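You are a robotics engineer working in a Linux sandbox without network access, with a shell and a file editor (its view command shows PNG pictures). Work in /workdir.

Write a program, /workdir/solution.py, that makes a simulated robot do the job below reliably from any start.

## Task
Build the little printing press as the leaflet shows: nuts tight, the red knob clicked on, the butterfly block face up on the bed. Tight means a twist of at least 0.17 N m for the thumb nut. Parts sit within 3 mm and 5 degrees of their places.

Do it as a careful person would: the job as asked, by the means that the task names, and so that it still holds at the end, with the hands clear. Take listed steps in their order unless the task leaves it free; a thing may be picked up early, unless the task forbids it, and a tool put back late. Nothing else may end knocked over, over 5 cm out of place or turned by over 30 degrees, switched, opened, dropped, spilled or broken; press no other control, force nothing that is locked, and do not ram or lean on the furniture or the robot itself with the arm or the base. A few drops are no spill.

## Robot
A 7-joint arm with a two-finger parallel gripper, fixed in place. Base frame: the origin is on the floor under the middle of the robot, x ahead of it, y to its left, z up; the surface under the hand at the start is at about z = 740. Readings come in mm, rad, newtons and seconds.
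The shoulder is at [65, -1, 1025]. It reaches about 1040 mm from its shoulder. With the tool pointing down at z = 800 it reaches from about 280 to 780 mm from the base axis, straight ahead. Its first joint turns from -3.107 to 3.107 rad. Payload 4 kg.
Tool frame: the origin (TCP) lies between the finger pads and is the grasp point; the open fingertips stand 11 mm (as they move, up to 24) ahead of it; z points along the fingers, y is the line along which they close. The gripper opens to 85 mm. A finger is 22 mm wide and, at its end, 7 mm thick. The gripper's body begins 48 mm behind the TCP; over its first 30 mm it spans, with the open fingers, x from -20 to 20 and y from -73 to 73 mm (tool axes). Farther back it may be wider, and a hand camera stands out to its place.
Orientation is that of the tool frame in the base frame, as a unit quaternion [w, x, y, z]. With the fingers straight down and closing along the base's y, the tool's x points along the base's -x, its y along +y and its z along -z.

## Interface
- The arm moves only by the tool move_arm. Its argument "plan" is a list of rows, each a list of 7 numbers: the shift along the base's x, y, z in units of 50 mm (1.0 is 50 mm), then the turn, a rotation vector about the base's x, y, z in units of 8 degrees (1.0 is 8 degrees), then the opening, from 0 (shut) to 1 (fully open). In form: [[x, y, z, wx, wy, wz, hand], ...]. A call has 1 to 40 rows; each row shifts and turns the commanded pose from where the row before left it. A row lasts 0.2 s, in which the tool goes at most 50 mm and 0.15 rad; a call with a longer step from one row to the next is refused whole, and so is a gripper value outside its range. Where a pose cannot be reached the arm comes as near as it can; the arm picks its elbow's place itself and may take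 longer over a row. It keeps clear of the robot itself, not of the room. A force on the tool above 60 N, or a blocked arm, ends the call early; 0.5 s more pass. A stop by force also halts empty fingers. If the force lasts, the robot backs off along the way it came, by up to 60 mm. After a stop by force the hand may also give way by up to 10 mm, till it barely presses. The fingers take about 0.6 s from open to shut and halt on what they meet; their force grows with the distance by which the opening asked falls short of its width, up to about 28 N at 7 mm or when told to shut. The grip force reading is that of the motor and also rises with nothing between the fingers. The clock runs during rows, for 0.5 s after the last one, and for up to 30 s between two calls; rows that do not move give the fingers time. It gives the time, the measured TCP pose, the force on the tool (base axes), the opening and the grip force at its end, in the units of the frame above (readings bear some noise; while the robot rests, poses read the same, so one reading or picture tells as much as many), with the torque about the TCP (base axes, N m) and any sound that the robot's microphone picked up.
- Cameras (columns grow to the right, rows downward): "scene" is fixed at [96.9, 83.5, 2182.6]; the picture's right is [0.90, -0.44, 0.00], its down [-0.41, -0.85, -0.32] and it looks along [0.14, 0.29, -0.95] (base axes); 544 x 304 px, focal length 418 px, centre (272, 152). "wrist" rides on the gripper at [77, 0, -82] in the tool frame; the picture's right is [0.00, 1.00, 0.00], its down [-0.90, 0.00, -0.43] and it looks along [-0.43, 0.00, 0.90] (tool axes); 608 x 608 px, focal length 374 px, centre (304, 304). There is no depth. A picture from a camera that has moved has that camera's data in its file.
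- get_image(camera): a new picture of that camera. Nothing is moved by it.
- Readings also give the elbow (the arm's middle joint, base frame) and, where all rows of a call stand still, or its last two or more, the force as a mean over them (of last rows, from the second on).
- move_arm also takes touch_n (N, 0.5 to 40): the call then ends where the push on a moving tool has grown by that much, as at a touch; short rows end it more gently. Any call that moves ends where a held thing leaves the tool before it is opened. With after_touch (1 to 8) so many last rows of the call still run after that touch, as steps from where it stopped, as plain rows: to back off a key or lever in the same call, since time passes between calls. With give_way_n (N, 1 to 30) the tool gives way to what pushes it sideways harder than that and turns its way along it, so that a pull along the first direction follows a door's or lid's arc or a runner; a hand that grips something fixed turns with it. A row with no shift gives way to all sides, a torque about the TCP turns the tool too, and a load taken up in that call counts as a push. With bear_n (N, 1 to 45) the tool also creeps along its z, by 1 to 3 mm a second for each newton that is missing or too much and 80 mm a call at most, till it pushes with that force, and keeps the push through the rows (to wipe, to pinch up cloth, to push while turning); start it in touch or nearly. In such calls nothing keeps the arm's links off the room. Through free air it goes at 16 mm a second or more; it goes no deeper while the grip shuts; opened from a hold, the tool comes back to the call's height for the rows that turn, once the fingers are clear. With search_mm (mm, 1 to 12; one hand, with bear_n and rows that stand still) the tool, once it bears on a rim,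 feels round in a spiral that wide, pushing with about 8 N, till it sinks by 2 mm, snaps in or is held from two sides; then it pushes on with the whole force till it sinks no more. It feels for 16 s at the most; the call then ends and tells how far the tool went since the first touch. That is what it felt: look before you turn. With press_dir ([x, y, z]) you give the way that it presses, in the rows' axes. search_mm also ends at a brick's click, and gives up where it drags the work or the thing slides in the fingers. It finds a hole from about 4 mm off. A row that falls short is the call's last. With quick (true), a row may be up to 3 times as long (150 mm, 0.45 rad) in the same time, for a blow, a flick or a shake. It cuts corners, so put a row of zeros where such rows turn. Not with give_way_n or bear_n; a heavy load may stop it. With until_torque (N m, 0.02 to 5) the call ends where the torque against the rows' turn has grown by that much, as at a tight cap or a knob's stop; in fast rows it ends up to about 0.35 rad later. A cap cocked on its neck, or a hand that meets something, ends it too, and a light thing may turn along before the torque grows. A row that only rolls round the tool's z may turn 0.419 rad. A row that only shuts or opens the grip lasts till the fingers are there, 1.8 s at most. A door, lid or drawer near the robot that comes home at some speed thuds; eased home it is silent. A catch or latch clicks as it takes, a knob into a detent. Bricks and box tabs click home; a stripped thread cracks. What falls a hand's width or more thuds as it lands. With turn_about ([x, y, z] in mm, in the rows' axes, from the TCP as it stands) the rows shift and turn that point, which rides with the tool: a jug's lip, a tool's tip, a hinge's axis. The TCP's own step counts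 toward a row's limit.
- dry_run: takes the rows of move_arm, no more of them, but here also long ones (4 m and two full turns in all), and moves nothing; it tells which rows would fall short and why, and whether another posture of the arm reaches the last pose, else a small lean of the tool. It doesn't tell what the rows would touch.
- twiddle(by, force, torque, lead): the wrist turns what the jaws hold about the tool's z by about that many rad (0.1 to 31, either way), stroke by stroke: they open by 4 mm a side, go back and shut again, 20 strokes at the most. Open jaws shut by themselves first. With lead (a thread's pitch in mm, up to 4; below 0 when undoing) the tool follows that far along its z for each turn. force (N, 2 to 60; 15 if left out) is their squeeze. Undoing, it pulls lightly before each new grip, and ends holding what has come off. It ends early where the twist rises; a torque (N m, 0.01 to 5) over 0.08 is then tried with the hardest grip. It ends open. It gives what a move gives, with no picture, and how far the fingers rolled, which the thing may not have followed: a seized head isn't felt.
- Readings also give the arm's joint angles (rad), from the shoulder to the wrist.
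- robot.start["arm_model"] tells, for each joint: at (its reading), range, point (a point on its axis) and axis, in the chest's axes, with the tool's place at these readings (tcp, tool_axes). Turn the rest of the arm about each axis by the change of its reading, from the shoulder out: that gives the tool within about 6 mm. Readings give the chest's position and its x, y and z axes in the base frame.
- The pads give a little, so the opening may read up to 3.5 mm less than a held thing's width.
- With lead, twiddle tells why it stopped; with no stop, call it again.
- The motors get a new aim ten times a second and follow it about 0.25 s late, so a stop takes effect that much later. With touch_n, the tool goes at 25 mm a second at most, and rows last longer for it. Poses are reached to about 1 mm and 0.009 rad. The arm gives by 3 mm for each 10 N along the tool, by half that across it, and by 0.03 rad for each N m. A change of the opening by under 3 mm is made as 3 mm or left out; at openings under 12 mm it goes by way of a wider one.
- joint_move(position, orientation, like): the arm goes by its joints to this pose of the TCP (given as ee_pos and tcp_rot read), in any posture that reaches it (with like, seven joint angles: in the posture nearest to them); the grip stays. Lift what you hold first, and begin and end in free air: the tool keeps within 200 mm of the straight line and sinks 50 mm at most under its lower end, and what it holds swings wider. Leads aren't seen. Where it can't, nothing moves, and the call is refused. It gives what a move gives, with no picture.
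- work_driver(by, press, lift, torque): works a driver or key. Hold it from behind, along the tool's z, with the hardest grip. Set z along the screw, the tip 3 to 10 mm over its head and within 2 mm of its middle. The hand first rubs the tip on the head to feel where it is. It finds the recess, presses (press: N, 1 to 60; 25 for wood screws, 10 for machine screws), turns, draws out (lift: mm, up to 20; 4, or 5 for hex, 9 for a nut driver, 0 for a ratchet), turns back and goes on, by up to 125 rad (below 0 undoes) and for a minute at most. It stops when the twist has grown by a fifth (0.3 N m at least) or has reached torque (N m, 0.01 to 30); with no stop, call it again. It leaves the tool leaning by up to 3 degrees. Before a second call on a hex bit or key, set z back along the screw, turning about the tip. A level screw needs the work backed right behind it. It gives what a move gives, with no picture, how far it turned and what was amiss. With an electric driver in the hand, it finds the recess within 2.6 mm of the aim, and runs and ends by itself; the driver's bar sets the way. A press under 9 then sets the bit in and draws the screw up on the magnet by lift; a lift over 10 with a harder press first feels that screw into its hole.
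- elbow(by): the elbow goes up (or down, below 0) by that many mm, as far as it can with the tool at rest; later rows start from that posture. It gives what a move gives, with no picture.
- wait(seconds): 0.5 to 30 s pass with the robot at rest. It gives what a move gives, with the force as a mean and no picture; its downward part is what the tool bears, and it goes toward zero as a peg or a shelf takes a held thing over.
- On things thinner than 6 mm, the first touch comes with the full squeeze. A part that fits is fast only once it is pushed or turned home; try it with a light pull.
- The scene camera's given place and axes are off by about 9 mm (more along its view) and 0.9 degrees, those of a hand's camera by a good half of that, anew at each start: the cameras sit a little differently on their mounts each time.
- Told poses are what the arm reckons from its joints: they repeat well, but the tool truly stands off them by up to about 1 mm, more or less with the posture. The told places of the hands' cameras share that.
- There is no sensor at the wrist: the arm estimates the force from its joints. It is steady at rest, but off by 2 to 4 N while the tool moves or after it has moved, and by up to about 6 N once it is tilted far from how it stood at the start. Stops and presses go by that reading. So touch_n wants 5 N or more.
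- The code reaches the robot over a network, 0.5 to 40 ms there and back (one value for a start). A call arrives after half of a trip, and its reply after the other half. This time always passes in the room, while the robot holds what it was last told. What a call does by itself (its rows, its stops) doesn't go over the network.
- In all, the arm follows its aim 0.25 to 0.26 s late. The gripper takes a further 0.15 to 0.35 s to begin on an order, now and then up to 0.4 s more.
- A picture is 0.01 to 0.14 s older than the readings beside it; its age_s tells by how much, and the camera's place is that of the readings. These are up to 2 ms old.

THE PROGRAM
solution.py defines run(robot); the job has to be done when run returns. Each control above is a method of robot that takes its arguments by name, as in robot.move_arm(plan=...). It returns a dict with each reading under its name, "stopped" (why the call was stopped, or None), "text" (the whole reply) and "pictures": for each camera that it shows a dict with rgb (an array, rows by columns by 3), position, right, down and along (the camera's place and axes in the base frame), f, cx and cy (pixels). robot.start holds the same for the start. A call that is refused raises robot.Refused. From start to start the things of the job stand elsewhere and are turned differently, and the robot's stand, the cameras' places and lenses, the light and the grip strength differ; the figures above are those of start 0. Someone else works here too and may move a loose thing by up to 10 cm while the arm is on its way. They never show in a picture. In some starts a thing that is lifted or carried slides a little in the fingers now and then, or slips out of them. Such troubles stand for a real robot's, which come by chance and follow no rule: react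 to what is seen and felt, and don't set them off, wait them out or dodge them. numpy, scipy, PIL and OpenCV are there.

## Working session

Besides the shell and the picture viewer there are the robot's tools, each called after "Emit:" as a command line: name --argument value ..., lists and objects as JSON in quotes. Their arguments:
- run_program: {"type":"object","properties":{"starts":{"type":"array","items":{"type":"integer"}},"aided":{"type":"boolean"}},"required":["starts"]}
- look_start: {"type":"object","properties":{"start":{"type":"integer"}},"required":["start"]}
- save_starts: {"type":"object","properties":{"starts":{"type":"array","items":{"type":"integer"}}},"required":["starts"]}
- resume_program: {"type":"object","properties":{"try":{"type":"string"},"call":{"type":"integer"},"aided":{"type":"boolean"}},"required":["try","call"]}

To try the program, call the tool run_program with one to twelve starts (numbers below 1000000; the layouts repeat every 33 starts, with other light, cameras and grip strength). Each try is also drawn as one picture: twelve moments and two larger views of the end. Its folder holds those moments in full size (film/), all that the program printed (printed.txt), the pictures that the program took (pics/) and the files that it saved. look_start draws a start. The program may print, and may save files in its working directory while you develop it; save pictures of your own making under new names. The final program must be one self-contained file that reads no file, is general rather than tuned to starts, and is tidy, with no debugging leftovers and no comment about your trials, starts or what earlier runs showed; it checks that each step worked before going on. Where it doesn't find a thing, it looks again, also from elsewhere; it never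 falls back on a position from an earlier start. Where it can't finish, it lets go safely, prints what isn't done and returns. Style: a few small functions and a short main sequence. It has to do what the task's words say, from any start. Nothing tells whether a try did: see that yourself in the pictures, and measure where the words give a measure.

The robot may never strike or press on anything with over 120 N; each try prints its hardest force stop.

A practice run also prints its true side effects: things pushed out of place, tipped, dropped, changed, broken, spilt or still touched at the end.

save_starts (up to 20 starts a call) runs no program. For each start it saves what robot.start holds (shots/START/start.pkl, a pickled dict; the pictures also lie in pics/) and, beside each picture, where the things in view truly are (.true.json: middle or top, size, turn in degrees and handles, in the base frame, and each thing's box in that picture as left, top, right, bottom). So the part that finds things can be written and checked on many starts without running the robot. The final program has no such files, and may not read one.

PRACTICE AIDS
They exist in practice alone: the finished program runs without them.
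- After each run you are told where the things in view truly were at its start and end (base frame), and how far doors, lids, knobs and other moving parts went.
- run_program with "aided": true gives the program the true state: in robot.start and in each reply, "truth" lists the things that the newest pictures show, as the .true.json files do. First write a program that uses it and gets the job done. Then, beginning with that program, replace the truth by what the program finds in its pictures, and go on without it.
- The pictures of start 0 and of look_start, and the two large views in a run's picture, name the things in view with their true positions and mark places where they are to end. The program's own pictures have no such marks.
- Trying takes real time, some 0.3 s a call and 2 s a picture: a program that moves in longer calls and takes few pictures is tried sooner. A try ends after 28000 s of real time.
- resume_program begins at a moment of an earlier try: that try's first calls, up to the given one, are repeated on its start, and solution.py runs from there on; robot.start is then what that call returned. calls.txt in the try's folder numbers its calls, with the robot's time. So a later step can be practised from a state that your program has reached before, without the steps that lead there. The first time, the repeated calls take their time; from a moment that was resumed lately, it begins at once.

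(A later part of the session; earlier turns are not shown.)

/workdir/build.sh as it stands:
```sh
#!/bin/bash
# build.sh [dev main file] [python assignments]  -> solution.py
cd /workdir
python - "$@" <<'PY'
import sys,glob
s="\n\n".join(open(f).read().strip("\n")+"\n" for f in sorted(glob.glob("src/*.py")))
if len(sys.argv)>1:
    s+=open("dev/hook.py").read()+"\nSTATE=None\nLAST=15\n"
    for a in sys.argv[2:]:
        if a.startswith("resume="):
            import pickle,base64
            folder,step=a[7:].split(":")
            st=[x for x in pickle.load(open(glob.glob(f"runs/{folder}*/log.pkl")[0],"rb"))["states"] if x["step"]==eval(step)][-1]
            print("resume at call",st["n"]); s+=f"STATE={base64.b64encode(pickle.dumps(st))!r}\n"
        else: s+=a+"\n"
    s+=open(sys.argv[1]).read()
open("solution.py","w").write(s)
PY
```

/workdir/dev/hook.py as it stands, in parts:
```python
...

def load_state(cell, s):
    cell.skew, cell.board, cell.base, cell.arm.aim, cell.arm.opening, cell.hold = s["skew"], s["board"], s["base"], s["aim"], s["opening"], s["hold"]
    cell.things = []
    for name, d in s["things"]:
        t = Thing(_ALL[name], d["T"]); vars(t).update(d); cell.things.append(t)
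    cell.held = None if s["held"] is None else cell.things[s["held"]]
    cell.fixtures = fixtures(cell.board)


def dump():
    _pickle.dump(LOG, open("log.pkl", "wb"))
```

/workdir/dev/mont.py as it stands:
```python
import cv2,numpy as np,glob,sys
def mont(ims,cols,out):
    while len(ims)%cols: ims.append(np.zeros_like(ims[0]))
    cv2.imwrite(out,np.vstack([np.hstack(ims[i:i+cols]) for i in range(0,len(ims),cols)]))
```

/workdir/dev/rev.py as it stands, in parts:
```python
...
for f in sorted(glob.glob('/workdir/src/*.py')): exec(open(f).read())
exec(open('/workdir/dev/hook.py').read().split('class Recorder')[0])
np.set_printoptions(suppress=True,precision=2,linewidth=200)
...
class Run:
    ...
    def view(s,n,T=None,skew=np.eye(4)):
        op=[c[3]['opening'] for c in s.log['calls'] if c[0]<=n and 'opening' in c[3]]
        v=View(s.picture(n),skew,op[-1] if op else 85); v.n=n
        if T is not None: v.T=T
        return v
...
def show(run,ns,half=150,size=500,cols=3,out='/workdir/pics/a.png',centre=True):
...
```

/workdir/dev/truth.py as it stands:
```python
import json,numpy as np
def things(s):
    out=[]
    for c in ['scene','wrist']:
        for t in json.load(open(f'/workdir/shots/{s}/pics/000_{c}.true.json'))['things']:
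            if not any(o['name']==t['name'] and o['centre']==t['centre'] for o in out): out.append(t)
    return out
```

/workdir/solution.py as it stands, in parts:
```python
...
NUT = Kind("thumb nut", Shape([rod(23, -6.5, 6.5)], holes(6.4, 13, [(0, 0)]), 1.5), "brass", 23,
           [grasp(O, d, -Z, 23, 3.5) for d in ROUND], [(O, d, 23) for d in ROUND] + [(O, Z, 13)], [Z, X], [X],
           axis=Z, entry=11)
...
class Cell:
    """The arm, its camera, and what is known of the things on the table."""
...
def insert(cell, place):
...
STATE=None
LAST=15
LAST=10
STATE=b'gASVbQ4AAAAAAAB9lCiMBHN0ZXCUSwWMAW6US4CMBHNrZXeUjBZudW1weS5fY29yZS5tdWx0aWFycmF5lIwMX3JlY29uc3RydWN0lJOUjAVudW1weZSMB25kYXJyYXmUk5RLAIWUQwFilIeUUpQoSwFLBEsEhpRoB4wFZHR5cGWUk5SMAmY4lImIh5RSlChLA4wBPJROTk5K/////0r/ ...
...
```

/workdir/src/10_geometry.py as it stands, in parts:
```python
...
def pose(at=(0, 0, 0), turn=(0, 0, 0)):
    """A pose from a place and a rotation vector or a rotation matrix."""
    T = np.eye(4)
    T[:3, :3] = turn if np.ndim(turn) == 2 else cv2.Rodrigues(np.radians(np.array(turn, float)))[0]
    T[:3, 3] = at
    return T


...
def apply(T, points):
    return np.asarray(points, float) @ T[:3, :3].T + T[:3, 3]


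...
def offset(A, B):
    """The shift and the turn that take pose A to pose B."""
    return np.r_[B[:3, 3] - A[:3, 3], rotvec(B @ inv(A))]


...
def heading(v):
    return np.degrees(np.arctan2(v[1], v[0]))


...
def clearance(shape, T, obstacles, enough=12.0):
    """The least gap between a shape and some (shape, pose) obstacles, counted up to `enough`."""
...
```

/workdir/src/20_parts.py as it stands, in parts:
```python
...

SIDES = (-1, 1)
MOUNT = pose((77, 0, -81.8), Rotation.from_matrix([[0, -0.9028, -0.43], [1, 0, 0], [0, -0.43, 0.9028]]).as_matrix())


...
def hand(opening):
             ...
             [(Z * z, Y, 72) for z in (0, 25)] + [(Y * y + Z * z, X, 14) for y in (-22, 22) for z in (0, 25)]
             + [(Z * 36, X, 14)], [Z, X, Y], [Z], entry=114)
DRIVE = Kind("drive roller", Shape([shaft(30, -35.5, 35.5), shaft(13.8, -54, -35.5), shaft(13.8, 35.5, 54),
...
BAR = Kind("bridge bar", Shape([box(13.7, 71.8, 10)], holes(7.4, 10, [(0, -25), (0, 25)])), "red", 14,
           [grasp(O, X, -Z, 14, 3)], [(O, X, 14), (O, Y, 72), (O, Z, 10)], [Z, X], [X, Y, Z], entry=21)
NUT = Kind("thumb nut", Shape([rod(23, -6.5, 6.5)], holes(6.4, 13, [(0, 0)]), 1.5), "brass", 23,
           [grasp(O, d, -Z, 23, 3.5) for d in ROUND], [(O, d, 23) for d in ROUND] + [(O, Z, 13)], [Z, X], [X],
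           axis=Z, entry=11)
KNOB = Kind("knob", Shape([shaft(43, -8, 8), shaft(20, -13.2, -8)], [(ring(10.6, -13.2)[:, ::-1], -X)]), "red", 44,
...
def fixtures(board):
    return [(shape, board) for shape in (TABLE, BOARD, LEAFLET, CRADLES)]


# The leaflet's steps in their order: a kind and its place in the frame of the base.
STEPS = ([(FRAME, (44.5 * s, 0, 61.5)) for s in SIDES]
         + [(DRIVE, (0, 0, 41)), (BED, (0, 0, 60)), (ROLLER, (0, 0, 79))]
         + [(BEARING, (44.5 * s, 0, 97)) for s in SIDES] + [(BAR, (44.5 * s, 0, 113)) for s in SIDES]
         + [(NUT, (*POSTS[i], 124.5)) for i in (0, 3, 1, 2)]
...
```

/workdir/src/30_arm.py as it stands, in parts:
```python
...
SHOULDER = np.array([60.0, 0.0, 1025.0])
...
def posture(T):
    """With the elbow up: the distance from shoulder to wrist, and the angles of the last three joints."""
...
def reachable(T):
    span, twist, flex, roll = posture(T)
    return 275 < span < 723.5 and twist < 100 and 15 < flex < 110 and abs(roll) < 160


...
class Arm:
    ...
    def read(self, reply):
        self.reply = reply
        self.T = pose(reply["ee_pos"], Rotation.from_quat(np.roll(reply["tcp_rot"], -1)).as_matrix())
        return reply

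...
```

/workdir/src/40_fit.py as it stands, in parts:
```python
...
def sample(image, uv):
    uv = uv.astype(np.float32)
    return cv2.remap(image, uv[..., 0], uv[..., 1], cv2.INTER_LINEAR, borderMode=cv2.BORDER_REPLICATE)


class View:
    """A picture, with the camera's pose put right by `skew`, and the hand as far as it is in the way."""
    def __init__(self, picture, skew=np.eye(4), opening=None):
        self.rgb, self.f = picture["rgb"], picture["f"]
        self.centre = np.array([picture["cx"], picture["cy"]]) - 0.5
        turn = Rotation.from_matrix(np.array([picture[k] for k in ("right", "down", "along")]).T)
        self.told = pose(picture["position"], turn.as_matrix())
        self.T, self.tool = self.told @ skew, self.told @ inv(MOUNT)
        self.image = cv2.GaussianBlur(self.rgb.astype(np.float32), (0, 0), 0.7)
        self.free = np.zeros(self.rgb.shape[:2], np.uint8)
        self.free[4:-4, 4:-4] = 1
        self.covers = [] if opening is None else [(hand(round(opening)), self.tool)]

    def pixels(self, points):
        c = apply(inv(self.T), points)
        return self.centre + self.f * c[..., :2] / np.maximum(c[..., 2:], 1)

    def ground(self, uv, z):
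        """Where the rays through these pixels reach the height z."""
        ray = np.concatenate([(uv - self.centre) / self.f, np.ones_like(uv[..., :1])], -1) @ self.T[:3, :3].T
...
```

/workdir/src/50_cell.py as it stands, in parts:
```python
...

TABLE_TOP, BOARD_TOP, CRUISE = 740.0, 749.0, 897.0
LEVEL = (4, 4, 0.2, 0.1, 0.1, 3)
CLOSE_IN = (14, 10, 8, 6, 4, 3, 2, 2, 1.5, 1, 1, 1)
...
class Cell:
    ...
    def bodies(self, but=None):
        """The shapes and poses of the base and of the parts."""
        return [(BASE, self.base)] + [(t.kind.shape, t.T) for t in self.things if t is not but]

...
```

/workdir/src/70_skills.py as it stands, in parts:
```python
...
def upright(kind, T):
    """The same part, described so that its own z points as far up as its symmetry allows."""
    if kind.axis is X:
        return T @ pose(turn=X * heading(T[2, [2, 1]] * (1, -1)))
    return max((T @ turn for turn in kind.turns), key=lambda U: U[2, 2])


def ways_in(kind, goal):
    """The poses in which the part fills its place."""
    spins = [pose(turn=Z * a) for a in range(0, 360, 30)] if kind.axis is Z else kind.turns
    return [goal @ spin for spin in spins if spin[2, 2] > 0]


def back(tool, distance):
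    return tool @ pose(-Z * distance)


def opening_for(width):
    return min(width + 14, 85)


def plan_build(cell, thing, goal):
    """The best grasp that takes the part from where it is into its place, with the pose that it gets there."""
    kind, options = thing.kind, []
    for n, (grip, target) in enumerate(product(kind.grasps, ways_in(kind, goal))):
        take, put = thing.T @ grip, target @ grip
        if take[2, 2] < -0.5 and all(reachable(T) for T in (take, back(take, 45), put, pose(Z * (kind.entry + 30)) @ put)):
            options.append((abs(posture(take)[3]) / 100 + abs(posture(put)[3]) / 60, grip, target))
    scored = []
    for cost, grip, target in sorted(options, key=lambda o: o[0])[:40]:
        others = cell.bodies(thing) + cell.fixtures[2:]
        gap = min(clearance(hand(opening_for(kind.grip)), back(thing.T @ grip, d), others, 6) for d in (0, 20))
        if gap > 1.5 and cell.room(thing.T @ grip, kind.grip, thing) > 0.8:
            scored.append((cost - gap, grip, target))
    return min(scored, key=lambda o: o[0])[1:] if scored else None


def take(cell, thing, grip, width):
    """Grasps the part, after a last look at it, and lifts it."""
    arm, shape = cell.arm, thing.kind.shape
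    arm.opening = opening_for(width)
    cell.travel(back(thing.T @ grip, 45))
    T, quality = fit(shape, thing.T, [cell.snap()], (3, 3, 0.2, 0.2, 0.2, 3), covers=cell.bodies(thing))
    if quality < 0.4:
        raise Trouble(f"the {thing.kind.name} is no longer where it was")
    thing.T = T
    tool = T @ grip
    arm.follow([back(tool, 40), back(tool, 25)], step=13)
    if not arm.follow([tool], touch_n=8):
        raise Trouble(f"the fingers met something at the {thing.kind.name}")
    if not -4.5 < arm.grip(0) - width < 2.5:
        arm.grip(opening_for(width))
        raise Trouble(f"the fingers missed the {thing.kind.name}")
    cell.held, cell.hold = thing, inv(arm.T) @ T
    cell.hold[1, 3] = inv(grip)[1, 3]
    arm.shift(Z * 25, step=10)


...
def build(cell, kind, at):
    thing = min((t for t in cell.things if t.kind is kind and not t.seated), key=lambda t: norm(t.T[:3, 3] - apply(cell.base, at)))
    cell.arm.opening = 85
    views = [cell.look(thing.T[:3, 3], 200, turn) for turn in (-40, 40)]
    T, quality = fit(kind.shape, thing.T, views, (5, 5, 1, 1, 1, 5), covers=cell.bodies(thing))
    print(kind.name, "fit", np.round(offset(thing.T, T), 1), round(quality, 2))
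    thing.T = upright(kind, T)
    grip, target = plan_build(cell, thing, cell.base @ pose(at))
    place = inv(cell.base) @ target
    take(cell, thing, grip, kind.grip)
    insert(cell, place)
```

```bash
cd /workdir && python - <<'EOF'
p='/workdir/src/70_skills.py'; s=open(p).read()
a=s.index("def plan_build"); b=s.index("def take")
s=s[:a]+'''def leeway(cell, thing, T, grip, width):
    """How much room the hand has, up to 6 mm, when it takes the part at the pose T; below zero where it can't."""
    tool = T @ grip
    if tool[2, 2] > -0.5 or not (reachable(tool) and reachable(back(tool, 45))) or cell.room(tool, width, thing, 1) < 0.8:
        return -1
    others = cell.bodies(thing) + cell.fixtures[2:]
    return min(clearance(hand(opening_for(width)), back(tool, d), others, 7.5) for d in (0, 20, 45)) - 1.5


def plan_build(cell, thing, goal):
    """The best grasp that takes the part from where it is into its place, with the pose that it gets there."""
    kind, options = thing.kind, []
    for grip in kind.grasps:
        puts = [(abs(posture(target @ grip)[3]), target) for target in ways_in(kind, goal)
                if reachable(target @ grip) and reachable(pose(Z * (kind.entry + 14)) @ target @ grip)]
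        room = leeway(cell, thing, thing.T, grip, kind.grip) if puts else -1
        if room > 0:
            roll, target = min(puts, key=lambda p: p[0])
            options.append((roll / 60 + abs(posture(thing.T @ grip)[3]) / 100 - room, grip, target))
    return min(options, key=lambda o: o[0])[1:] if options else None


'''+s[b:]
open(p,'w').write(s)
p='/workdir/src/20_parts.py'; s=open(p).read()
s=s.replace("(44.5 * s, 0, 61.5)","(44.5 * s, 0, 62.5)").replace("(44.5 * s, 0, 113)","(44.5 * s, 0, 114)").replace("124.5)","125.5)")
s=s.replace("entry=114","entry=113").replace("entry=21","entry=20").replace("axis=Z, entry=11","axis=Z, entry=10")
open(p,'w').write(s)
EOF
./build.sh dev/m.py LAST=10 resume=014:9; tail -3 runs/014_start4/calls.txt; head -3 runs/014_start4/calls.txt; wc -l runs/014_start4/calls.txt
```

```text
resume at call 96
228 355.0 s move_arm
229 357.0 s move_arm
230 357.0 s get_image
1 8.6 s move_arm
2 10.3 s move_arm
3 10.4 s get_image
230 runs/014_start4/calls.txt
```

```bash
cd /workdir && python - <<'EOF'
p='/workdir/dev/hook.py'; s=open(p).read()
s=s.replace("def load_state(cell, s):\n","def load_state(cell, s):\n    cell.robot.n = s['n']\n")
open(p,'w').write(s)
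import pickle
L=pickle.load(open('runs/014_start4/log.pkl','rb'))
for st in L['states']: st['n']+=128
pickle.dump(L,open('runs/014_start4/log.pkl','wb'))
EOF
./build.sh dev/m.py LAST=10 resume=014:9
```

```text
resume at call 224
```

Emit:
resume_program --try "014_start4" --call 224 --aided true

```text
start 4: the program ran to its end; ended at 355 s after 6 calls; force stops 1, the hardest at 75 N; side effects: none; picture: runs/015_start4/film.png
truly, at the start (base frame, mm): press base middle [390.0, 375.0, 813.0], turned -45.0 degrees; side frame middle [248.0, 569.0, 795.0], turned -129.0 degrees; bearing block middle [267.0, 630.0, 760.0], turned -150.0 degrees; bridge bar middle [234.0, 694.0, 754.0], turned -15.0 degrees; side frame middle [580.0, 247.0, 795.0], turned 77.0 degrees; bearing block middle [485.0, 57.0, 760.0], turned 51.0 degrees; bridge bar middle [507.0, 179.0, 754.0], turned -128.0 degrees; drive roller middle [454.0, 149.0, 774.0], turned -135.0 degrees; top roller middle [125.0, 478.0, 774.0], turned -135.0 degrees; press bed middle [231.0, 407.0, 753.0], turned -43.0 degrees; butterfly printing block middle [443.0, 247.0, 754.0], turned -51.0 degrees; thumb nut middle [29.0, 617.0, 746.0], turned -3.0 degrees; thumb nut middle [361.0, 614.0, 746.0], turned -128.0 degrees; thumb nut middle [621.0, 88.0, 755.0], turned 105.0 degrees; thumb nut middle [401.0, 117.0, 755.0], turned -175.0 degrees; drive knob middle [552.0, 53.0, 781.0], turned -135.0 degrees
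truly, at the end (base frame, mm): press base middle [389.0, 376.0, 813.0], turned -45.0 degrees; side frame middle [358.0, 408.0, 811.0], turned -45.0 degrees; bearing block middle [358.0, 407.0, 846.0], turned 134.0 degrees; bridge bar middle [234.0, 694.0, 754.0], turned -15.0 degrees; side frame middle [420.0, 345.0, 811.0], turned -45.0 degrees; bearing block middle [459.0, 68.0, 760.0], turned 49.0 degrees; drive roller middle [394.0, 372.0, 790.0], turned -135.0 degrees; top roller middle [390.0, 376.0, 828.0], turned -135.0 degrees; press bed middle [390.0, 376.0, 809.0], turned -45.0 degrees; thumb nut middle [29.0, 617.0, 746.0], turned -3.0 degrees; thumb nut middle [361.0, 614.0, 746.0], turned -128.0 degrees; thumb nut middle [621.0, 88.0, 755.0], turned 105.0 degrees; drive knob middle [552.0, 53.0, 781.0], turned -135.0 degrees; press board middle [368.0, 354.0, 753.0], turned -45.0 degrees; press leaflet middle [669.0, 516.0, 873.0], turned -48.0 degrees; yellow brush cloth middle [130.0, 876.0, 761.0], its own corners [[133.0, 760.0, 744.0], [147.0, 865.0, 741.0], [103.0, 970.0, 741.0], [61.0, 789.0, 741.0]], 23% lying open
thumb nut fit [-0.4 -0.6  1.1 -0.1  0.2 -0.2] 0.85
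Traceback (most recent call last):
  File "solution.py", line 773, in run
    build(cell, kind, at)
    ~~~~~^^^^^^^^^^^^^^^^
  File "solution.py", line 655, in build
    grip, target = plan_build(cell, thing, cell.base @ pose(at))
    ^^^^^^^^^^^^
TypeError: cannot unpack non-iterable NoneType object
```

```bash
cd /workdir && cat > dev/t4.py <<'EOF'
import sys,pickle,time;sys.path.insert(0,'/workdir/dev')
exec(open('/workdir/solution.py').read())
np.set_printoptions(suppress=True,precision=1)
class R: 
    Refused=Exception
r=R(); r.start=pickle.load(open(f'shots/4/start.pkl','rb'))
cell=Cell(r); load_state(cell,pickle.loads(_b64.b64decode(STATE)))
L=pickle.load(open('runs/015_start4/log.pkl','rb')); T=L['fits'][-1][3]; print(T)
th=min((t for t in cell.things if t.kind is NUT),key=lambda t:norm(t.T[:3,3]-T[:3,3])); th.T=T
for g in NUT.grasps:
    tool=T@g
    print(np.array(posture(tool)),[round(float(clearance(hand(23),tool,[o])),1) for o in cell.fixtures],leeway(cell,th,T,g,23))
EOF
OMP_NUM_THREADS=1 python dev/t4.py
```

```text
[[ -0.6   0.8   0.  360.6]
 [ -0.8  -0.6   0.  613.4]
 [  0.   -0.    1.  747.1]
 [  0.    0.    0.    1. ]]
[ 686.2    0.1   70.1 -102. ] [4.0, -4.2, 12.0, 12.0] -1
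[686.2   0.1  70.1  78. ] [4.0, -4.2, 12.0, 12.0] -1
[686.2   0.1  70.1 -87. ] [4.0, -4.2, 12.0, 12.0] -1
[686.2   0.1  70.1  93. ] [4.0, -4.2, 12.0, 12.0] -1
[686.2   0.1  70.1 -72. ] [4.0, -4.2, 12.0, 12.0] -1
[686.2   0.1  70.1 108. ] [4.0, -4.2, 12.0, 12.0] -1
[686.2   0.1  70.1 -57. ] [4.0, -4.1, 12.0, 12.0] -1
[686.2   0.1  70.1 123. ] [4.0, -4.1, 12.0, 12.0] -1
[686.2   0.1  70.1 -42. ] [4.0, -4.1, 12.0, 12.0] -1
[686.2   0.1  70.1 138. ] [4.0, -4.1, 12.0, 12.0] -1
[686.2   0.1  70.1 -27. ] [4.0, -0.3, 12.0, 12.0] -1
[686.2   0.1  70.1 153. ] [4.0, -0.3, 12.0, 12.0] -1
[686.2   0.1  70.1 -12. ] [4.0, 0.1, 12.0, 12.0] -1
[686.2   0.1  70.1 168. ] [4.0, 0.1, 12.0, 12.0] -1
[686.2   0.1  70.1   3. ] [4.0, -4.0, 12.0, 12.0] -1
[ 686.2    0.1   70.1 -177. ] [4.0, -4.0, 12.0, 12.0] -1
[686.2   0.1  70.1  18. ] [4.0, -4.2, 12.0, 12.0] -1
[ 686.2    0.1   70.1 -162. ] [4.0, -4.2, 12.0, 12.0] -1
[686.2   0.1  70.1  33. ] [4.0, -4.2, 12.0, 12.0] -1
[ 686.2    0.1   70.1 -147. ] [4.0, -4.2, 12.0, 12.0] -1
[686.2   0.1  70.1  48. ] [4.0, -4.2, 12.0, 12.0] -1
[ 686.2    0.1   70.1 -132. ] [4.0, -4.2, 12.0, 12.0] -1
[686.2   0.1  70.1  63. ] [4.0, -4.2, 12.0, 12.0] -1
[ 686.2    0.1   70.1 -117. ] [4.0, -4.2, 12.0, 12.0] -1
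```

```bash
cd /workdir && python - <<'EOF'
p='/workdir/src/70_skills.py'; s=open(p).read()
s=s.replace("    thing.T = upright(kind, T)\n","    thing.T = upright(kind, T)\n    if kind is NUT:\n        thing.T = thing.T @ pose(turn=Z * heading((inv(thing.T) @ cell.board)[:3, 0]))\n")
open(p,'w').write(s)
EOF
./build.sh dev/m.py LAST=10 resume=013:5
```

```text
resume at call 128
```

Emit:
resume_program --try "013_start4" --call 128 --aided true

```text
start 4: the program ran to its end; ended at 468 s after 130 calls; force stops 0; side effects: none; picture: runs/016_start4/film.png
truly, at the start (base frame, mm): press base middle [390.0, 375.0, 813.0], turned -45.0 degrees; side frame middle [248.0, 569.0, 795.0], turned -129.0 degrees; bearing block middle [267.0, 630.0, 760.0], turned -150.0 degrees; bridge bar middle [234.0, 694.0, 754.0], turned -15.0 degrees; side frame middle [580.0, 247.0, 795.0], turned 77.0 degrees; bearing block middle [485.0, 57.0, 760.0], turned 51.0 degrees; bridge bar middle [507.0, 179.0, 754.0], turned -128.0 degrees; drive roller middle [454.0, 149.0, 774.0], turned -135.0 degrees; top roller middle [125.0, 478.0, 774.0], turned -135.0 degrees; press bed middle [231.0, 407.0, 753.0], turned -43.0 degrees; butterfly printing block middle [443.0, 247.0, 754.0], turned -51.0 degrees; thumb nut middle [29.0, 617.0, 746.0], turned -3.0 degrees; thumb nut middle [361.0, 614.0, 746.0], turned -128.0 degrees; thumb nut middle [621.0, 88.0, 755.0], turned 105.0 degrees; thumb nut middle [401.0, 117.0, 755.0], turned -175.0 degrees; drive knob middle [552.0, 53.0, 781.0], turned -135.0 degrees
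truly, at the end (base frame, mm): press base middle [390.0, 376.0, 813.0], turned -45.0 degrees; side frame middle [359.0, 407.0, 811.0], turned -45.0 degrees; bearing block middle [359.0, 408.0, 846.0], turned 135.0 degrees; bridge bar middle [421.0, 344.0, 863.0], turned -45.0 degrees; side frame middle [421.0, 344.0, 811.0], turned -45.0 degrees; bearing block middle [422.0, 344.0, 846.0], turned 135.0 degrees; bridge bar middle [359.0, 407.0, 863.0], turned -45.0 degrees; drive roller middle [395.0, 372.0, 790.0], turned -135.0 degrees; top roller middle [391.0, 376.0, 828.0], turned -135.0 degrees; press bed middle [390.0, 375.0, 809.0], turned -45.0 degrees; butterfly printing block middle [443.0, 248.0, 754.0], turned -51.0 degrees; thumb nut middle [29.0, 617.0, 746.0], turned -3.0 degrees; thumb nut middle [341.0, 389.0, 877.0], turned -88.0 degrees; thumb nut middle [621.0, 88.0, 755.0], turned 105.0 degrees; thumb nut middle [401.0, 117.0, 755.0], turned -175.0 degrees; drive knob middle [552.0, 53.0, 781.0], turned -135.0 degrees
0.28] 0.73
   miss [ 0.17 -0.01 -0.05 -0.16  0.09  0.19]
bearing block left [-0.7 -0.1 11.5 -0.1 -0.1  0.2] True [0.0, -0.7, -1.0]
   guide [ 0.01  0.24  0.    0.   -0.   -0.07] 0.76
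   miss [ 0.03  0.2  -0.2   0.46 -0.33  0.11]
   miss [ 0.23  0.3   0.1   0.11 -0.1   0.12]
   miss [ 0.23  0.3   0.1   0.11 -0.1   0.12]
   miss [ 0.23  0.3   0.    0.11 -0.1   0.12]
   miss [ 0.43  0.4  -0.1  -0.12  0.18 -0.29]
bearing block left [-0.6 -0.1 -0.5 -0.2  0.2 -0.1] False [-3.8, -4.3, 1.9]
  seen [ 0.  -0.3 -0.   0.8 -0.4  0.3] 0.85
bearing block fit [ 0.2 -0.6  0.5  0.7  0.  -0.6] 0.78
   guide [-0.37 -0.7  -0.    0.    0.   -0.26] 0.79
   miss [ 0.45  0.4   0.06 -0.26  0.18 -0.19]
   miss [-0.95  0.3   0.06  0.27 -0.22  0.28]
   miss [ 0.05 -0.2  -0.14 -0.33  0.03 -0.04]
bearing block left [ 0.3  0.1  0.3  0.3 -0.   0. ] False [-0.7, -0.7, 4.0]
  seen [ 0.3 -1.  -0.2  0.6  0.1  0.1] 0.85
bridge bar fit [ 0.2 -0.4  0.4  0.2 -0.4 -0.2] 0.83
   miss [-0.28  0.11  0.27 -0.27  0.34  0.14]
   miss [-0.38  0.01  0.27  0.41 -0.12 -0.38]
   miss [-0.18  0.21 -0.63 -0.2  -0.12  0.14]
   miss [ 0.72  0.21  0.47 -0.2  -0.12  0.14]
   miss [-0.38  0.01 -0.53  0.31 -0.16  0.24]
bridge bar left [ 0.3 -0.   0.2 -0.  -0.2  0.1] True [0.5, -1.1, 1.2]
  seen [ 0.4  0.2  0.2  1.1 -0.2  0.3] 0.84
bridge bar fit [ 0.1 -0.7  0.6  0.  -0.3 -0.5] 0.8
   miss [ 0.76 -0.37 -0.11 -0.13  0.42  0.08]
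   miss [-0.54 -0.17 -0.01 -0.06 -0.05  0.08]
   miss [-0.34 -0.07 -0.11 -0.06 -0.05  0.08]
   miss [ 0.76 -0.27 -0.11 -0.06 -0.05  0.08]
   miss [-0.54  0.73 -0.11 -0.06 -0.05  0.08]
bridge bar left [-0.2  0.4  2.2 -0.1 -0.   0.3] True [-0.2, -0.2, 1.9]
  seen [ 0.  -1.   0.3  0.9 -0.  -0.2] 0.77
thumb nut fit [-0.3 -0.3  2.3 -0.1  0.1 -0.4] 0.86
   miss [-0.21 -0.28 -0.28 -0.15 -0.09 -0.08]
   miss [-0.11 -0.28 -0.38 -0.15 -0.09 -0.08]
   miss [-0.21  0.22  0.42  0.32 -0.02 -0.09]
   miss [-0.21  0.32  0.42  0.32 -0.02 -0.09]
   miss [-0.01  0.02 -0.28 -0.19  0.01 -0.08]
thumb nut left [-0.1  0.7  7.2  0.1 -0.1  0.1] True [1.1, 0.6, -0.5]
['time_s: 409.5', 'ee_pos: [341.0, 390.3, 901.7]', 'contact_force: [-1.0, -0.9, 0.6]', 'mean force: [-0.89, -0.99, 0.54]', 'moment: [0.14, -0.07, -0.03]', 'opening: 34.6', 'grasp_force: 0.1', 'fingers rolled: 6.283', 'strokes: 3']
['time_s: 467.9', 'ee_pos: [340.5, 389.2, 900.6]', 'contact_force: [0.8, -0.2, -0.7]', 'mean force: [0.82, -0.04, -0.71]', 'moment: [-0.03, 0.14, 0.01]', 'opening: 34.6', 'grasp_force: 0.2', 'fingers rolled: 12.008', 'strokes: 5']
```

```bash
cd /workdir; tail -12 runs/016_start4/calls.txt; cat > dev/t3.py <<'EOF'
exec(open('/workdir/dev/rev.py').read())
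r=Run('016')
for c in r.log['calls'][-12:]: print(c[0],c[1],{a:b for a,b in c[2].items() if a!='plan'},c[3].get('ee_pos'),c[3].get('opening'),c[3].get('time_s'))
print(r.calls[r.ns[-2]-1][3]['text'])
for n,t in r.log['truth'][-6:]: print(n,[(x['centre'],x['yaw'],x['tilt'],x['foot_top_z']) for x in t if x['name']=='thumb nut' and x['centre'][2]>800])
for f in r.fits[-4:]: print(f[0],f[1],f[3][:3,3])
show(r,r.ns[-6:],half=90,size=520)
EOF
OMP_NUM_THREADS=1 python dev/t3.py | cut -c1-200
```

```text
247 380.3 s move_arm
248 380.3 s get_image
249 381.6 s move_arm
250 382.5 s move_arm
251 383.4 s move_arm
252 384.4 s move_arm
253 385.3 s move_arm
254 386.6 s move_arm
255 409.5 s twiddle
256 409.5 s get_image
257 467.9 s twiddle
258 468.0 s get_image
247 move_arm {} [340.7, 390.0, 919.5] 22.7 380.3
248 get_image {'camera': 'wrist'} None None None
249 move_arm {} [340.7, 389.1, 908.0] 22.7 381.6
250 move_arm {} [340.6, 389.1, 908.1] 22.7 382.5
251 move_arm {} [340.7, 388.6, 907.3] 22.7 383.4
252 move_arm {} [340.7, 388.5, 907.3] 22.7 384.4
253 move_arm {} [340.5, 388.8, 908.0] 22.7 385.3
254 move_arm {'touch_n': 7} [340.4, 389.5, 902.9] 22.7 386.6
255 twiddle {'by': 6.28, 'lead': 1, 'torque': 0.22} [341.0, 390.3, 901.7] 34.6 409.5
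256 get_image {'camera': 'wrist'} None None None
257 twiddle {'by': 12, 'lead': 1, 'torque': 0.22} [340.5, 389.2, 900.6] 34.6 467.9
258 get_image {'camera': 'wrist'} None None None
time_s: 409.5
ee_pos: [341.0, 390.3, 901.7]
tcp_rot: [-0.004, -0.379, 0.925, 0.003]
contact_force: [-1.0, -0.9, 0.6]
mean force: [-0.89, -0.99, 0.54]
moment: [0.14, -0.07, -0.03]
opening: 34.6
grasp_force: 0.1
joint angles: [1.403, 0.628, 0.747, 1.625, -0.48, 1.084, -2.883]
elbow: [109.0, 245.8, 1363.1]
chest position: [-0.1, -0.0, 1024.9]
chest axes: [[1.0, 0.0, 0.0], [0.0, 1.0, 0.0], [0.0, 0.0, 1.0]]
fingers rolled: 6.283
strokes: 3
253 [([341.0, 389.0, 885.0], -128.0, 0, [878.0, 892.0])]
254 [([341.0, 389.0, 880.0], -127.0, 0, [874.0, 887.0])]
255 [([341.0, 389.0, 879.0], -124.0, 0, [873.0, 886.0])]
256 [([341.0, 389.0, 879.0], -124.0, 0, [873.0, 886.0])]
257 [([341.0, 389.0, 877.0], -88.0, 0, [871.0, 884.0])]
258 [([341.0, 389.0, 877.0], -88.0, 0, [871.0, 884.0])]
build thumb nut [360.68 613.68 748.26]
take thumb nut [361.04 613.56 748.24]
see_held thumb nut [342.12 390.03 898.46]
see_base base [389.68 374.92 749.  ]
```

View /workdir/pics/a.png

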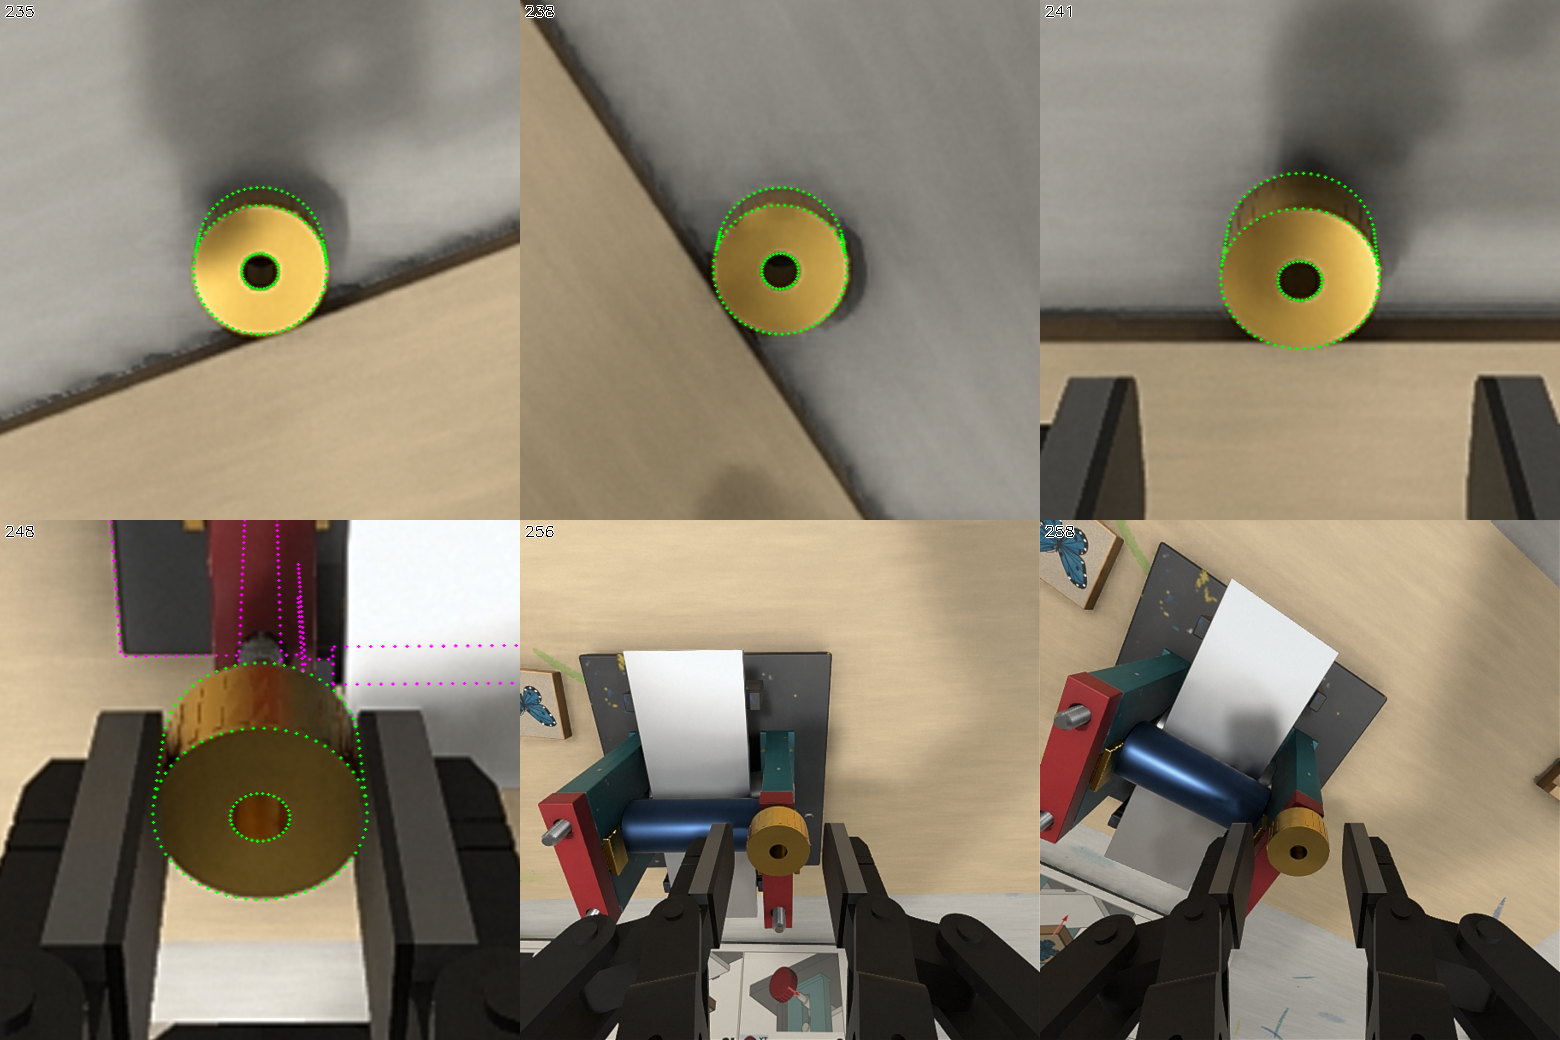

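View /workdir/pics/scenes1.png

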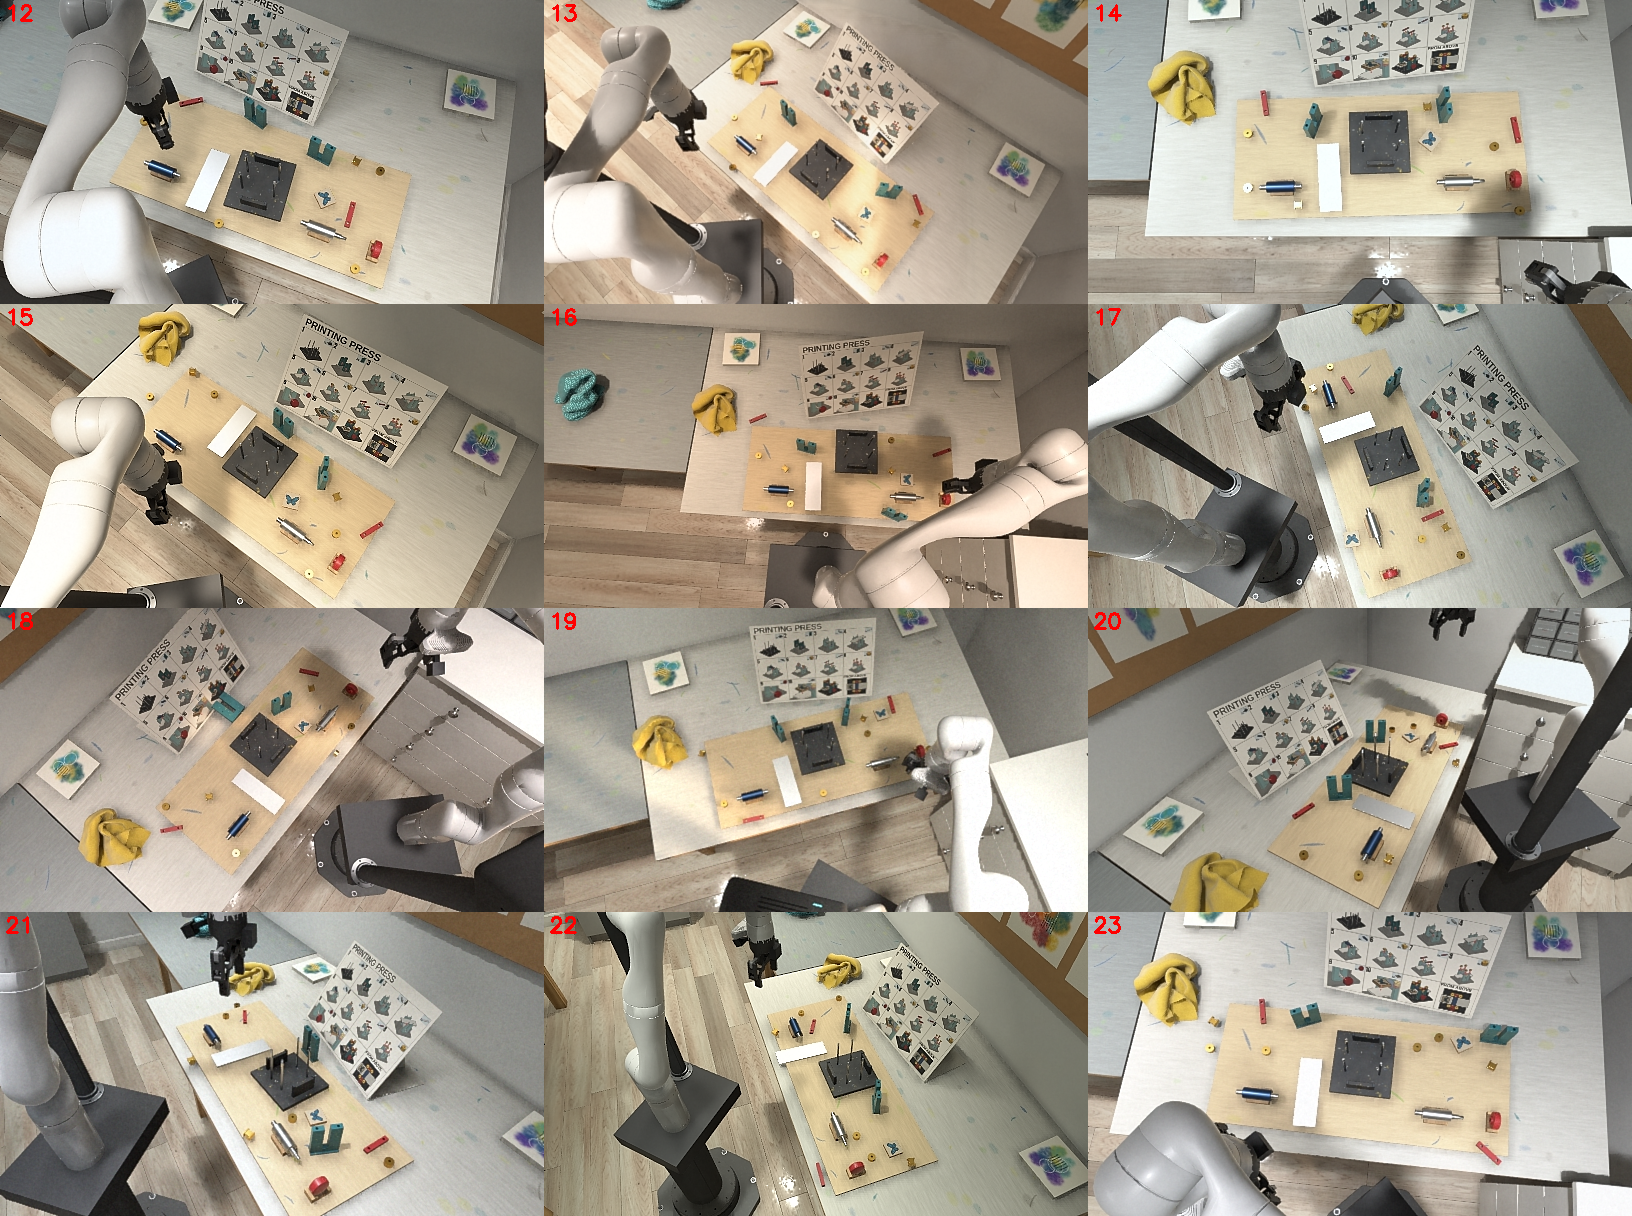

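```bash
cd /workdir
cat > dev/t5.py <<'EOF'
exec(open('/workdir/dev/rev.py').read())
from truth import things
for s in range(33):
    th=things(s); st=pickle.load(open(f'shots/{s}/start.pkl','rb'))
    g=lambda n:[np.array(t['centre']) for t in th if t['name']==n]
    a,b=g('drive roller'),g('top roller'); base=g('press base')[0]
    if a and b:
        B=pose((*((a[0]+b[0])[:2]/2),749),Z*heading(a[0]-b[0]))@pose((27,84,0))
        print(s,B[:2,3].round(),round(heading(B[:3,0])),'base',apply(inv(B),base)[:2].round(),'tcp',apply(inv(B),st['ee_pos']).round(),'sh',apply(inv(B),SHOULDER)[:2].round(),len(th),np.round(st['tcp_rot'],1))
    else: print(s,len(th))
EOF
OMP_NUM_THREADS=1 python dev/t5.py
```

```text
0 [258. 453.] -43 base [23. 24.] tcp [ -22. -159.  358.] sh [ 160. -468.] 16 [0. 0. 1. 0.]
1 [509. 425.] -45 base [ 10. -28.] tcp [   6. -206.  404.] sh [ -18. -618.] 16 [0. 0. 1. 0.]
2 [435. 424.] -43 base [34. 40.] tcp [-257. -305.  411.] sh [  13. -566.] 16 [ 0. -0.  1.  0.]
3 [461.  90.] -90 base [  5. -87.] tcp [-183. -201.  366.] sh [  89. -401.] 16 [ 0.  0.  1. -0.]
4 [368. 354.] -45 base [ 1. 31.] tcp [196. -99. 324.] sh [  32. -468.] 16 [0. 0. 1. 0.]
5 [333. 460.] -45 base [  1. -91.] tcp [  74. -185.  405.] sh [ 132. -518.] 16 [0. 0. 1. 0.]
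6 [333. 460.] -45 base [ -8. -51.] tcp [ 330. -169.  378.] sh [ 132. -518.] 16 [0. 0. 1. 0.]
7 [368. 354.] -45 base [ -1. -60.] tcp [-22. -87. 344.] sh [  32. -468.] 16 [-0.  0.  1. -0.]
8 [461.  40.] -90 base [ 4. 10.] tcp [-123.  -30.  357.] sh [  39. -401.] 16 [0. 0. 1. 0.]
9 [368. 354.] -45 base [ 1. 31.] tcp [132. -32. 364.] sh [  32. -468.] 16 [0. 0. 1. 0.]
10 [297. 425.] -45 base [ 0. 30.] tcp [ 192. -149.  382.] sh [ 132. -469.] 16 [0. 0. 1. 0.]
11 [441. 430.] -45 base [-0. 30.] tcp [-252. -332.  404.] sh [  38. -573.] 16 [ 0.  0.  1. -0.]
12 [375. 345.] -46 base [  6. -22.] tcp [-183.  -85.  328.] sh [  33. -466.] 16 [0. 0. 1. 0.]
13 [358. 354.] -45 base [ 0. 31.] tcp [-234. -207.  335.] sh [  41. -461.] 16 [0. 0. 1. 0.]
14 [408. 466.] -43 base [-1. 31.] tcp [ 249. -318.  401.] sh [  68. -578.] 16 [0. 0. 1. 0.]
15 [297. 495.] -45 base [-0. 31.] tcp [ -36. -228.  338.] sh [ 182. -518.] 16 [0. 0. 1. 0.]
16 [442. -58.] -89 base [21. 81.] tcp [ 251. -107.  361.] sh [ -63. -382.] 16 [0. 0. 1. 0.]
17 [339. 451.] -46 base [-0. 31.] tcp [ -55. -210.  407.] sh [ 130. -515.] 16 [0. 0. 1. 0.]
18 [368. 425.] -45 base [ 1. 31.] tcp [ 268. -187.  407.] sh [  83. -518.] 16 [ 0. -0.  1.  0.]
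19 [474. 389.] -45 base [-0. 31.] tcp [ 222. -248.  334.] sh [ -18. -568.] 16 [0. 0. 1. 0.]
20 [293. 439.] -44 base [ 0. 31.] tcp [371. -48. 338.] sh [ 141. -476.] 16 [0. 0. 1. 0.]
21 [439. 354.] -45 base [25. 38.] tcp [  -6. -100.  356.] sh [ -18. -518.] 16 [0. 0. 1. 0.]
22 [474. 389.] -45 base [-0. 31.] tcp [-209. -175.  337.] sh [ -18. -568.] 16 [0. 0. 1. 0.]
23 [278. 454.] -46 base [-0. 31.] tcp [-145. -261.  400.] sh [ 173. -473.] 16 [0. 0. 1. 0.]
24 [439. 425.] -45 base [ 5. 53.] tcp [ 289. -280.  365.] sh [  32. -568.] 16 [0. 0. 1. 0.]
25 [461.  90.] -90 base [ 33. -44.] tcp [ 63.  -2. 372.] sh [  89. -401.] 16 [ 0. -0.  1.  0.]
26 [318. 388.] -44 base [-0. 31.] tcp [-116. -156.  383.] sh [  81. -459.] 16 [0. 0. 1. 0.]
27 [521. 217.] -46 base [-1. 31.] tcp [ 156. -242.  338.] sh [-165. -482.] 16 [0. 0. 1. 0.]
28 [262. 460.] -45 base [-0. 31.] tcp [-126. -244.  409.] sh [ 182. -468.] 16 [0. 0. 1. 0.]
29 [297. 425.] -45 base [27. 14.] tcp [-227. -307.  383.] sh [ 132. -469.] 16 [-0.  0.  1.  0.]
30 [455.  89.] -90 base [ 33. -29.] tcp [-135.  -47.  338.] sh [  86. -395.] 16 [0. 0. 1. 0.]
31 [474. 389.] -45 base [-0. 31.] tcp [ 211. -292.  379.] sh [ -18. -568.] 16 [0. 0. 1. 0.]
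32 [439. 425.] -45 base [-0. 30.] tcp [-225. -302.  366.] sh [  32. -568.] 16 [0. 0. 1. 0.]
```

```bash
cd /workdir && cat > src/45_detect.py <<'EOF'
# ---------------------------------------------------------------- finding things in pictures


def grid(xs, ys, z):
    return np.stack([*np.meshgrid(xs, ys), np.full((len(ys), len(xs)), z)], -1)


def mosaic(views, maps, points):
    """The mean of the views' maps at these points, over the views that show them."""
    seen = [sample(view.free, view.pixels(points)) > 0 for view in views]
    total = sum(sample(image, view.pixels(points)) * s for view, image, s in zip(views, maps, seen))
    return total / np.maximum(sum(seen), 1), sum(seen) > 0


def find_board(views):
    """The board: a yellowish oblong on a grey ground, with its long side towards the robot."""
    warmth = [(v.image[..., 0] - v.image[..., 2]) / (v.image[..., 0] + v.image[..., 2] + 20) for v in views]
    mould = np.zeros((78, 168), np.float32)
    mould[:5], mould[-5:], mould[:, :5], mould[:, -5:] = -1, -1, -1, -1
    inside = np.pad(np.ones((64, 154), np.float32), 7)
    xs, ys, found = np.arange(-750, 750, 5.0), np.arange(50, 1000, 5.0), []
    for yaw in np.arange(-180, 30, 1.5):
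        points = apply(pose(turn=Z * yaw), grid(xs, ys, BOARD_TOP))
        image, seen = mosaic(views, warmth, points)
        image, seen = np.clip(image, 0, 0.25).astype(np.float32), seen.astype(np.float32)
        score = sum(cv2.matchTemplate(image, k, cv2.TM_CCORR) / (cv2.matchTemplate(seen, abs(k), cv2.TM_CCORR) + 0.2 * abs(k).sum())
                    for k in (inside, mould))
        _, best, _, (i, j) = cv2.minMaxLoc(score)
        found.append((best, pose(points[j + 38:j + 40, i + 83:i + 85].mean((0, 1)), Z * yaw)))
    return max(found, key=lambda f: f[0])[1]
EOF
python - <<'EOF'
p='/workdir/src/50_cell.py'; s=open(p).read()
s=s.replace("TABLE_TOP, BOARD_TOP, CRUISE = 740.0, 749.0, 897.0\n","CRUISE = 897.0\n")
open(p,'w').write(s)
p='/workdir/src/20_parts.py'; s=open(p).read()
s=s.replace("SIDES = (-1, 1)\n","SIDES = (-1, 1)\nTABLE_TOP, BOARD_TOP = 740.0, 749.0\n")
open(p,'w').write(s)
p='/workdir/src/40_fit.py'; s=open(p).read()
s=s.replace("""        self.free = np.zeros(self.rgb.shape[:2], np.uint8)
        self.free[4:-4, 4:-4] = 1
        self.covers = [] if opening is None else [(hand(round(opening)), self.tool)]
""","""        self.covers = [] if opening is None else [(hand(round(opening)), self.tool)]
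        self.free = np.pad(np.ones(np.array(self.rgb.shape[:2]) - 8, np.uint8), 4)
        for shape, T in self.covers:
            for solid in shape.solids[:11]:
                outline = cv2.convexHull(np.int32(self.pixels(apply(T, solid)).clip(-9999, 9999)))
                cv2.fillConvexPoly(self.free, outline, 0)
        self.free = cv2.erode(self.free, np.ones((9, 9)))
""")
open(p,'w').write(s)
EOF
cat >> dev/truth.py <<'EOF'
EOF
cat > dev/t5.py <<'EOF'
exec(open('/workdir/dev/rev.py').read())
from truth import things
import time
for s in list(range(35))+[66]:
    th=things(s); st=pickle.load(open(f'shots/{s}/start.pkl','rb'))
    g=lambda n:[np.array(t['centre']) for t in th if t['name']==n]
    a,b=g('drive roller'),g('top roller')
    B=pose((*((a[0]+b[0])[:2]/2),749),Z*heading(a[0]-b[0]))@pose((27,84,0))
    t=time.time()
    F=find_board([View(st['pictures']['scene'])])
    print(s,offset(B,F)[[0,1,5]].round(),round(time.time()-t,1),end=' | ')
v=View(st['pictures']['wrist'],opening=85)
cv2.imwrite('pics/a.png',np.uint8(v.rgb[:,:,::-1]*(0.4+0.6*v.free[...,None])+(1-v.free[...,None])*np.array([0,0,60])))
EOF
OMP_NUM_THREADS=1 python dev/t5.py
```

```text
0 [-9. 17. -1.] 1.1 | 1 [ 3. -1. -0.] 1.0 | 2 [-11.  -2.  -1.] 1.0 | 3 [ 22. -18.  -0.] 1.0 | 4 [-4.  7.  0.] 1.1 | 5 [-11. -28.   0.] 1.1 | 6 [13. 17.  0.] 1.1 | 7 [  41. -321.  -84.] 1.0 | 8 [  7. -18.  -0.] 1.1 | 9 [  13. -305.  -88.] 1.0 | 10 [ 10. -15.  -0.] 1.1 | 11 [ 8. 15.  0.] 1.0 | 12 [-30.   6.  -0.] 1.0 | 13 [-15.  -7.   0.] 1.1 | 14 [ -3. -28.  -0.] 1.1 | 15 [ -1. -11.   0.] 1.1 | 16 [-15.   6.  -1.] 1.1 | 17 [-5. -0. -1.] 1.1 | 18 [-7. 10.  0.] 1.1 | 19 [-11.  -0.   0.] 1.1 | 20 [ -6. -36.  -1.] 1.1 | 21 [-8. -4.  0.] 1.1 | 22 [20. 24.  0.] 1.1 | 23 [ 6.  5. -1.] 1.1 | 24 [  3. -15.   0.] 1.1 | 25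 [-18.  -3.  -0.] 1.1 | 26 [  7. -24.  -1.] 1.1 | 27 [-23.  17.  -1.] 1.1 | 28 [-12.   3.   1.] 1.1 | 29 [ 14. -18.  -0.] 1.1 | 30 [-2.  8. -0.] 1.1 | 31 [-15. -18.   0.] 1.1 | 32 [14. -4.  0.] 1.1 | 33 [-5. -1. -1.] 1.1 | 34 [10. 13. -0.] 1.1 | 66 [-13.   2.   1.] 1.1 | 
```

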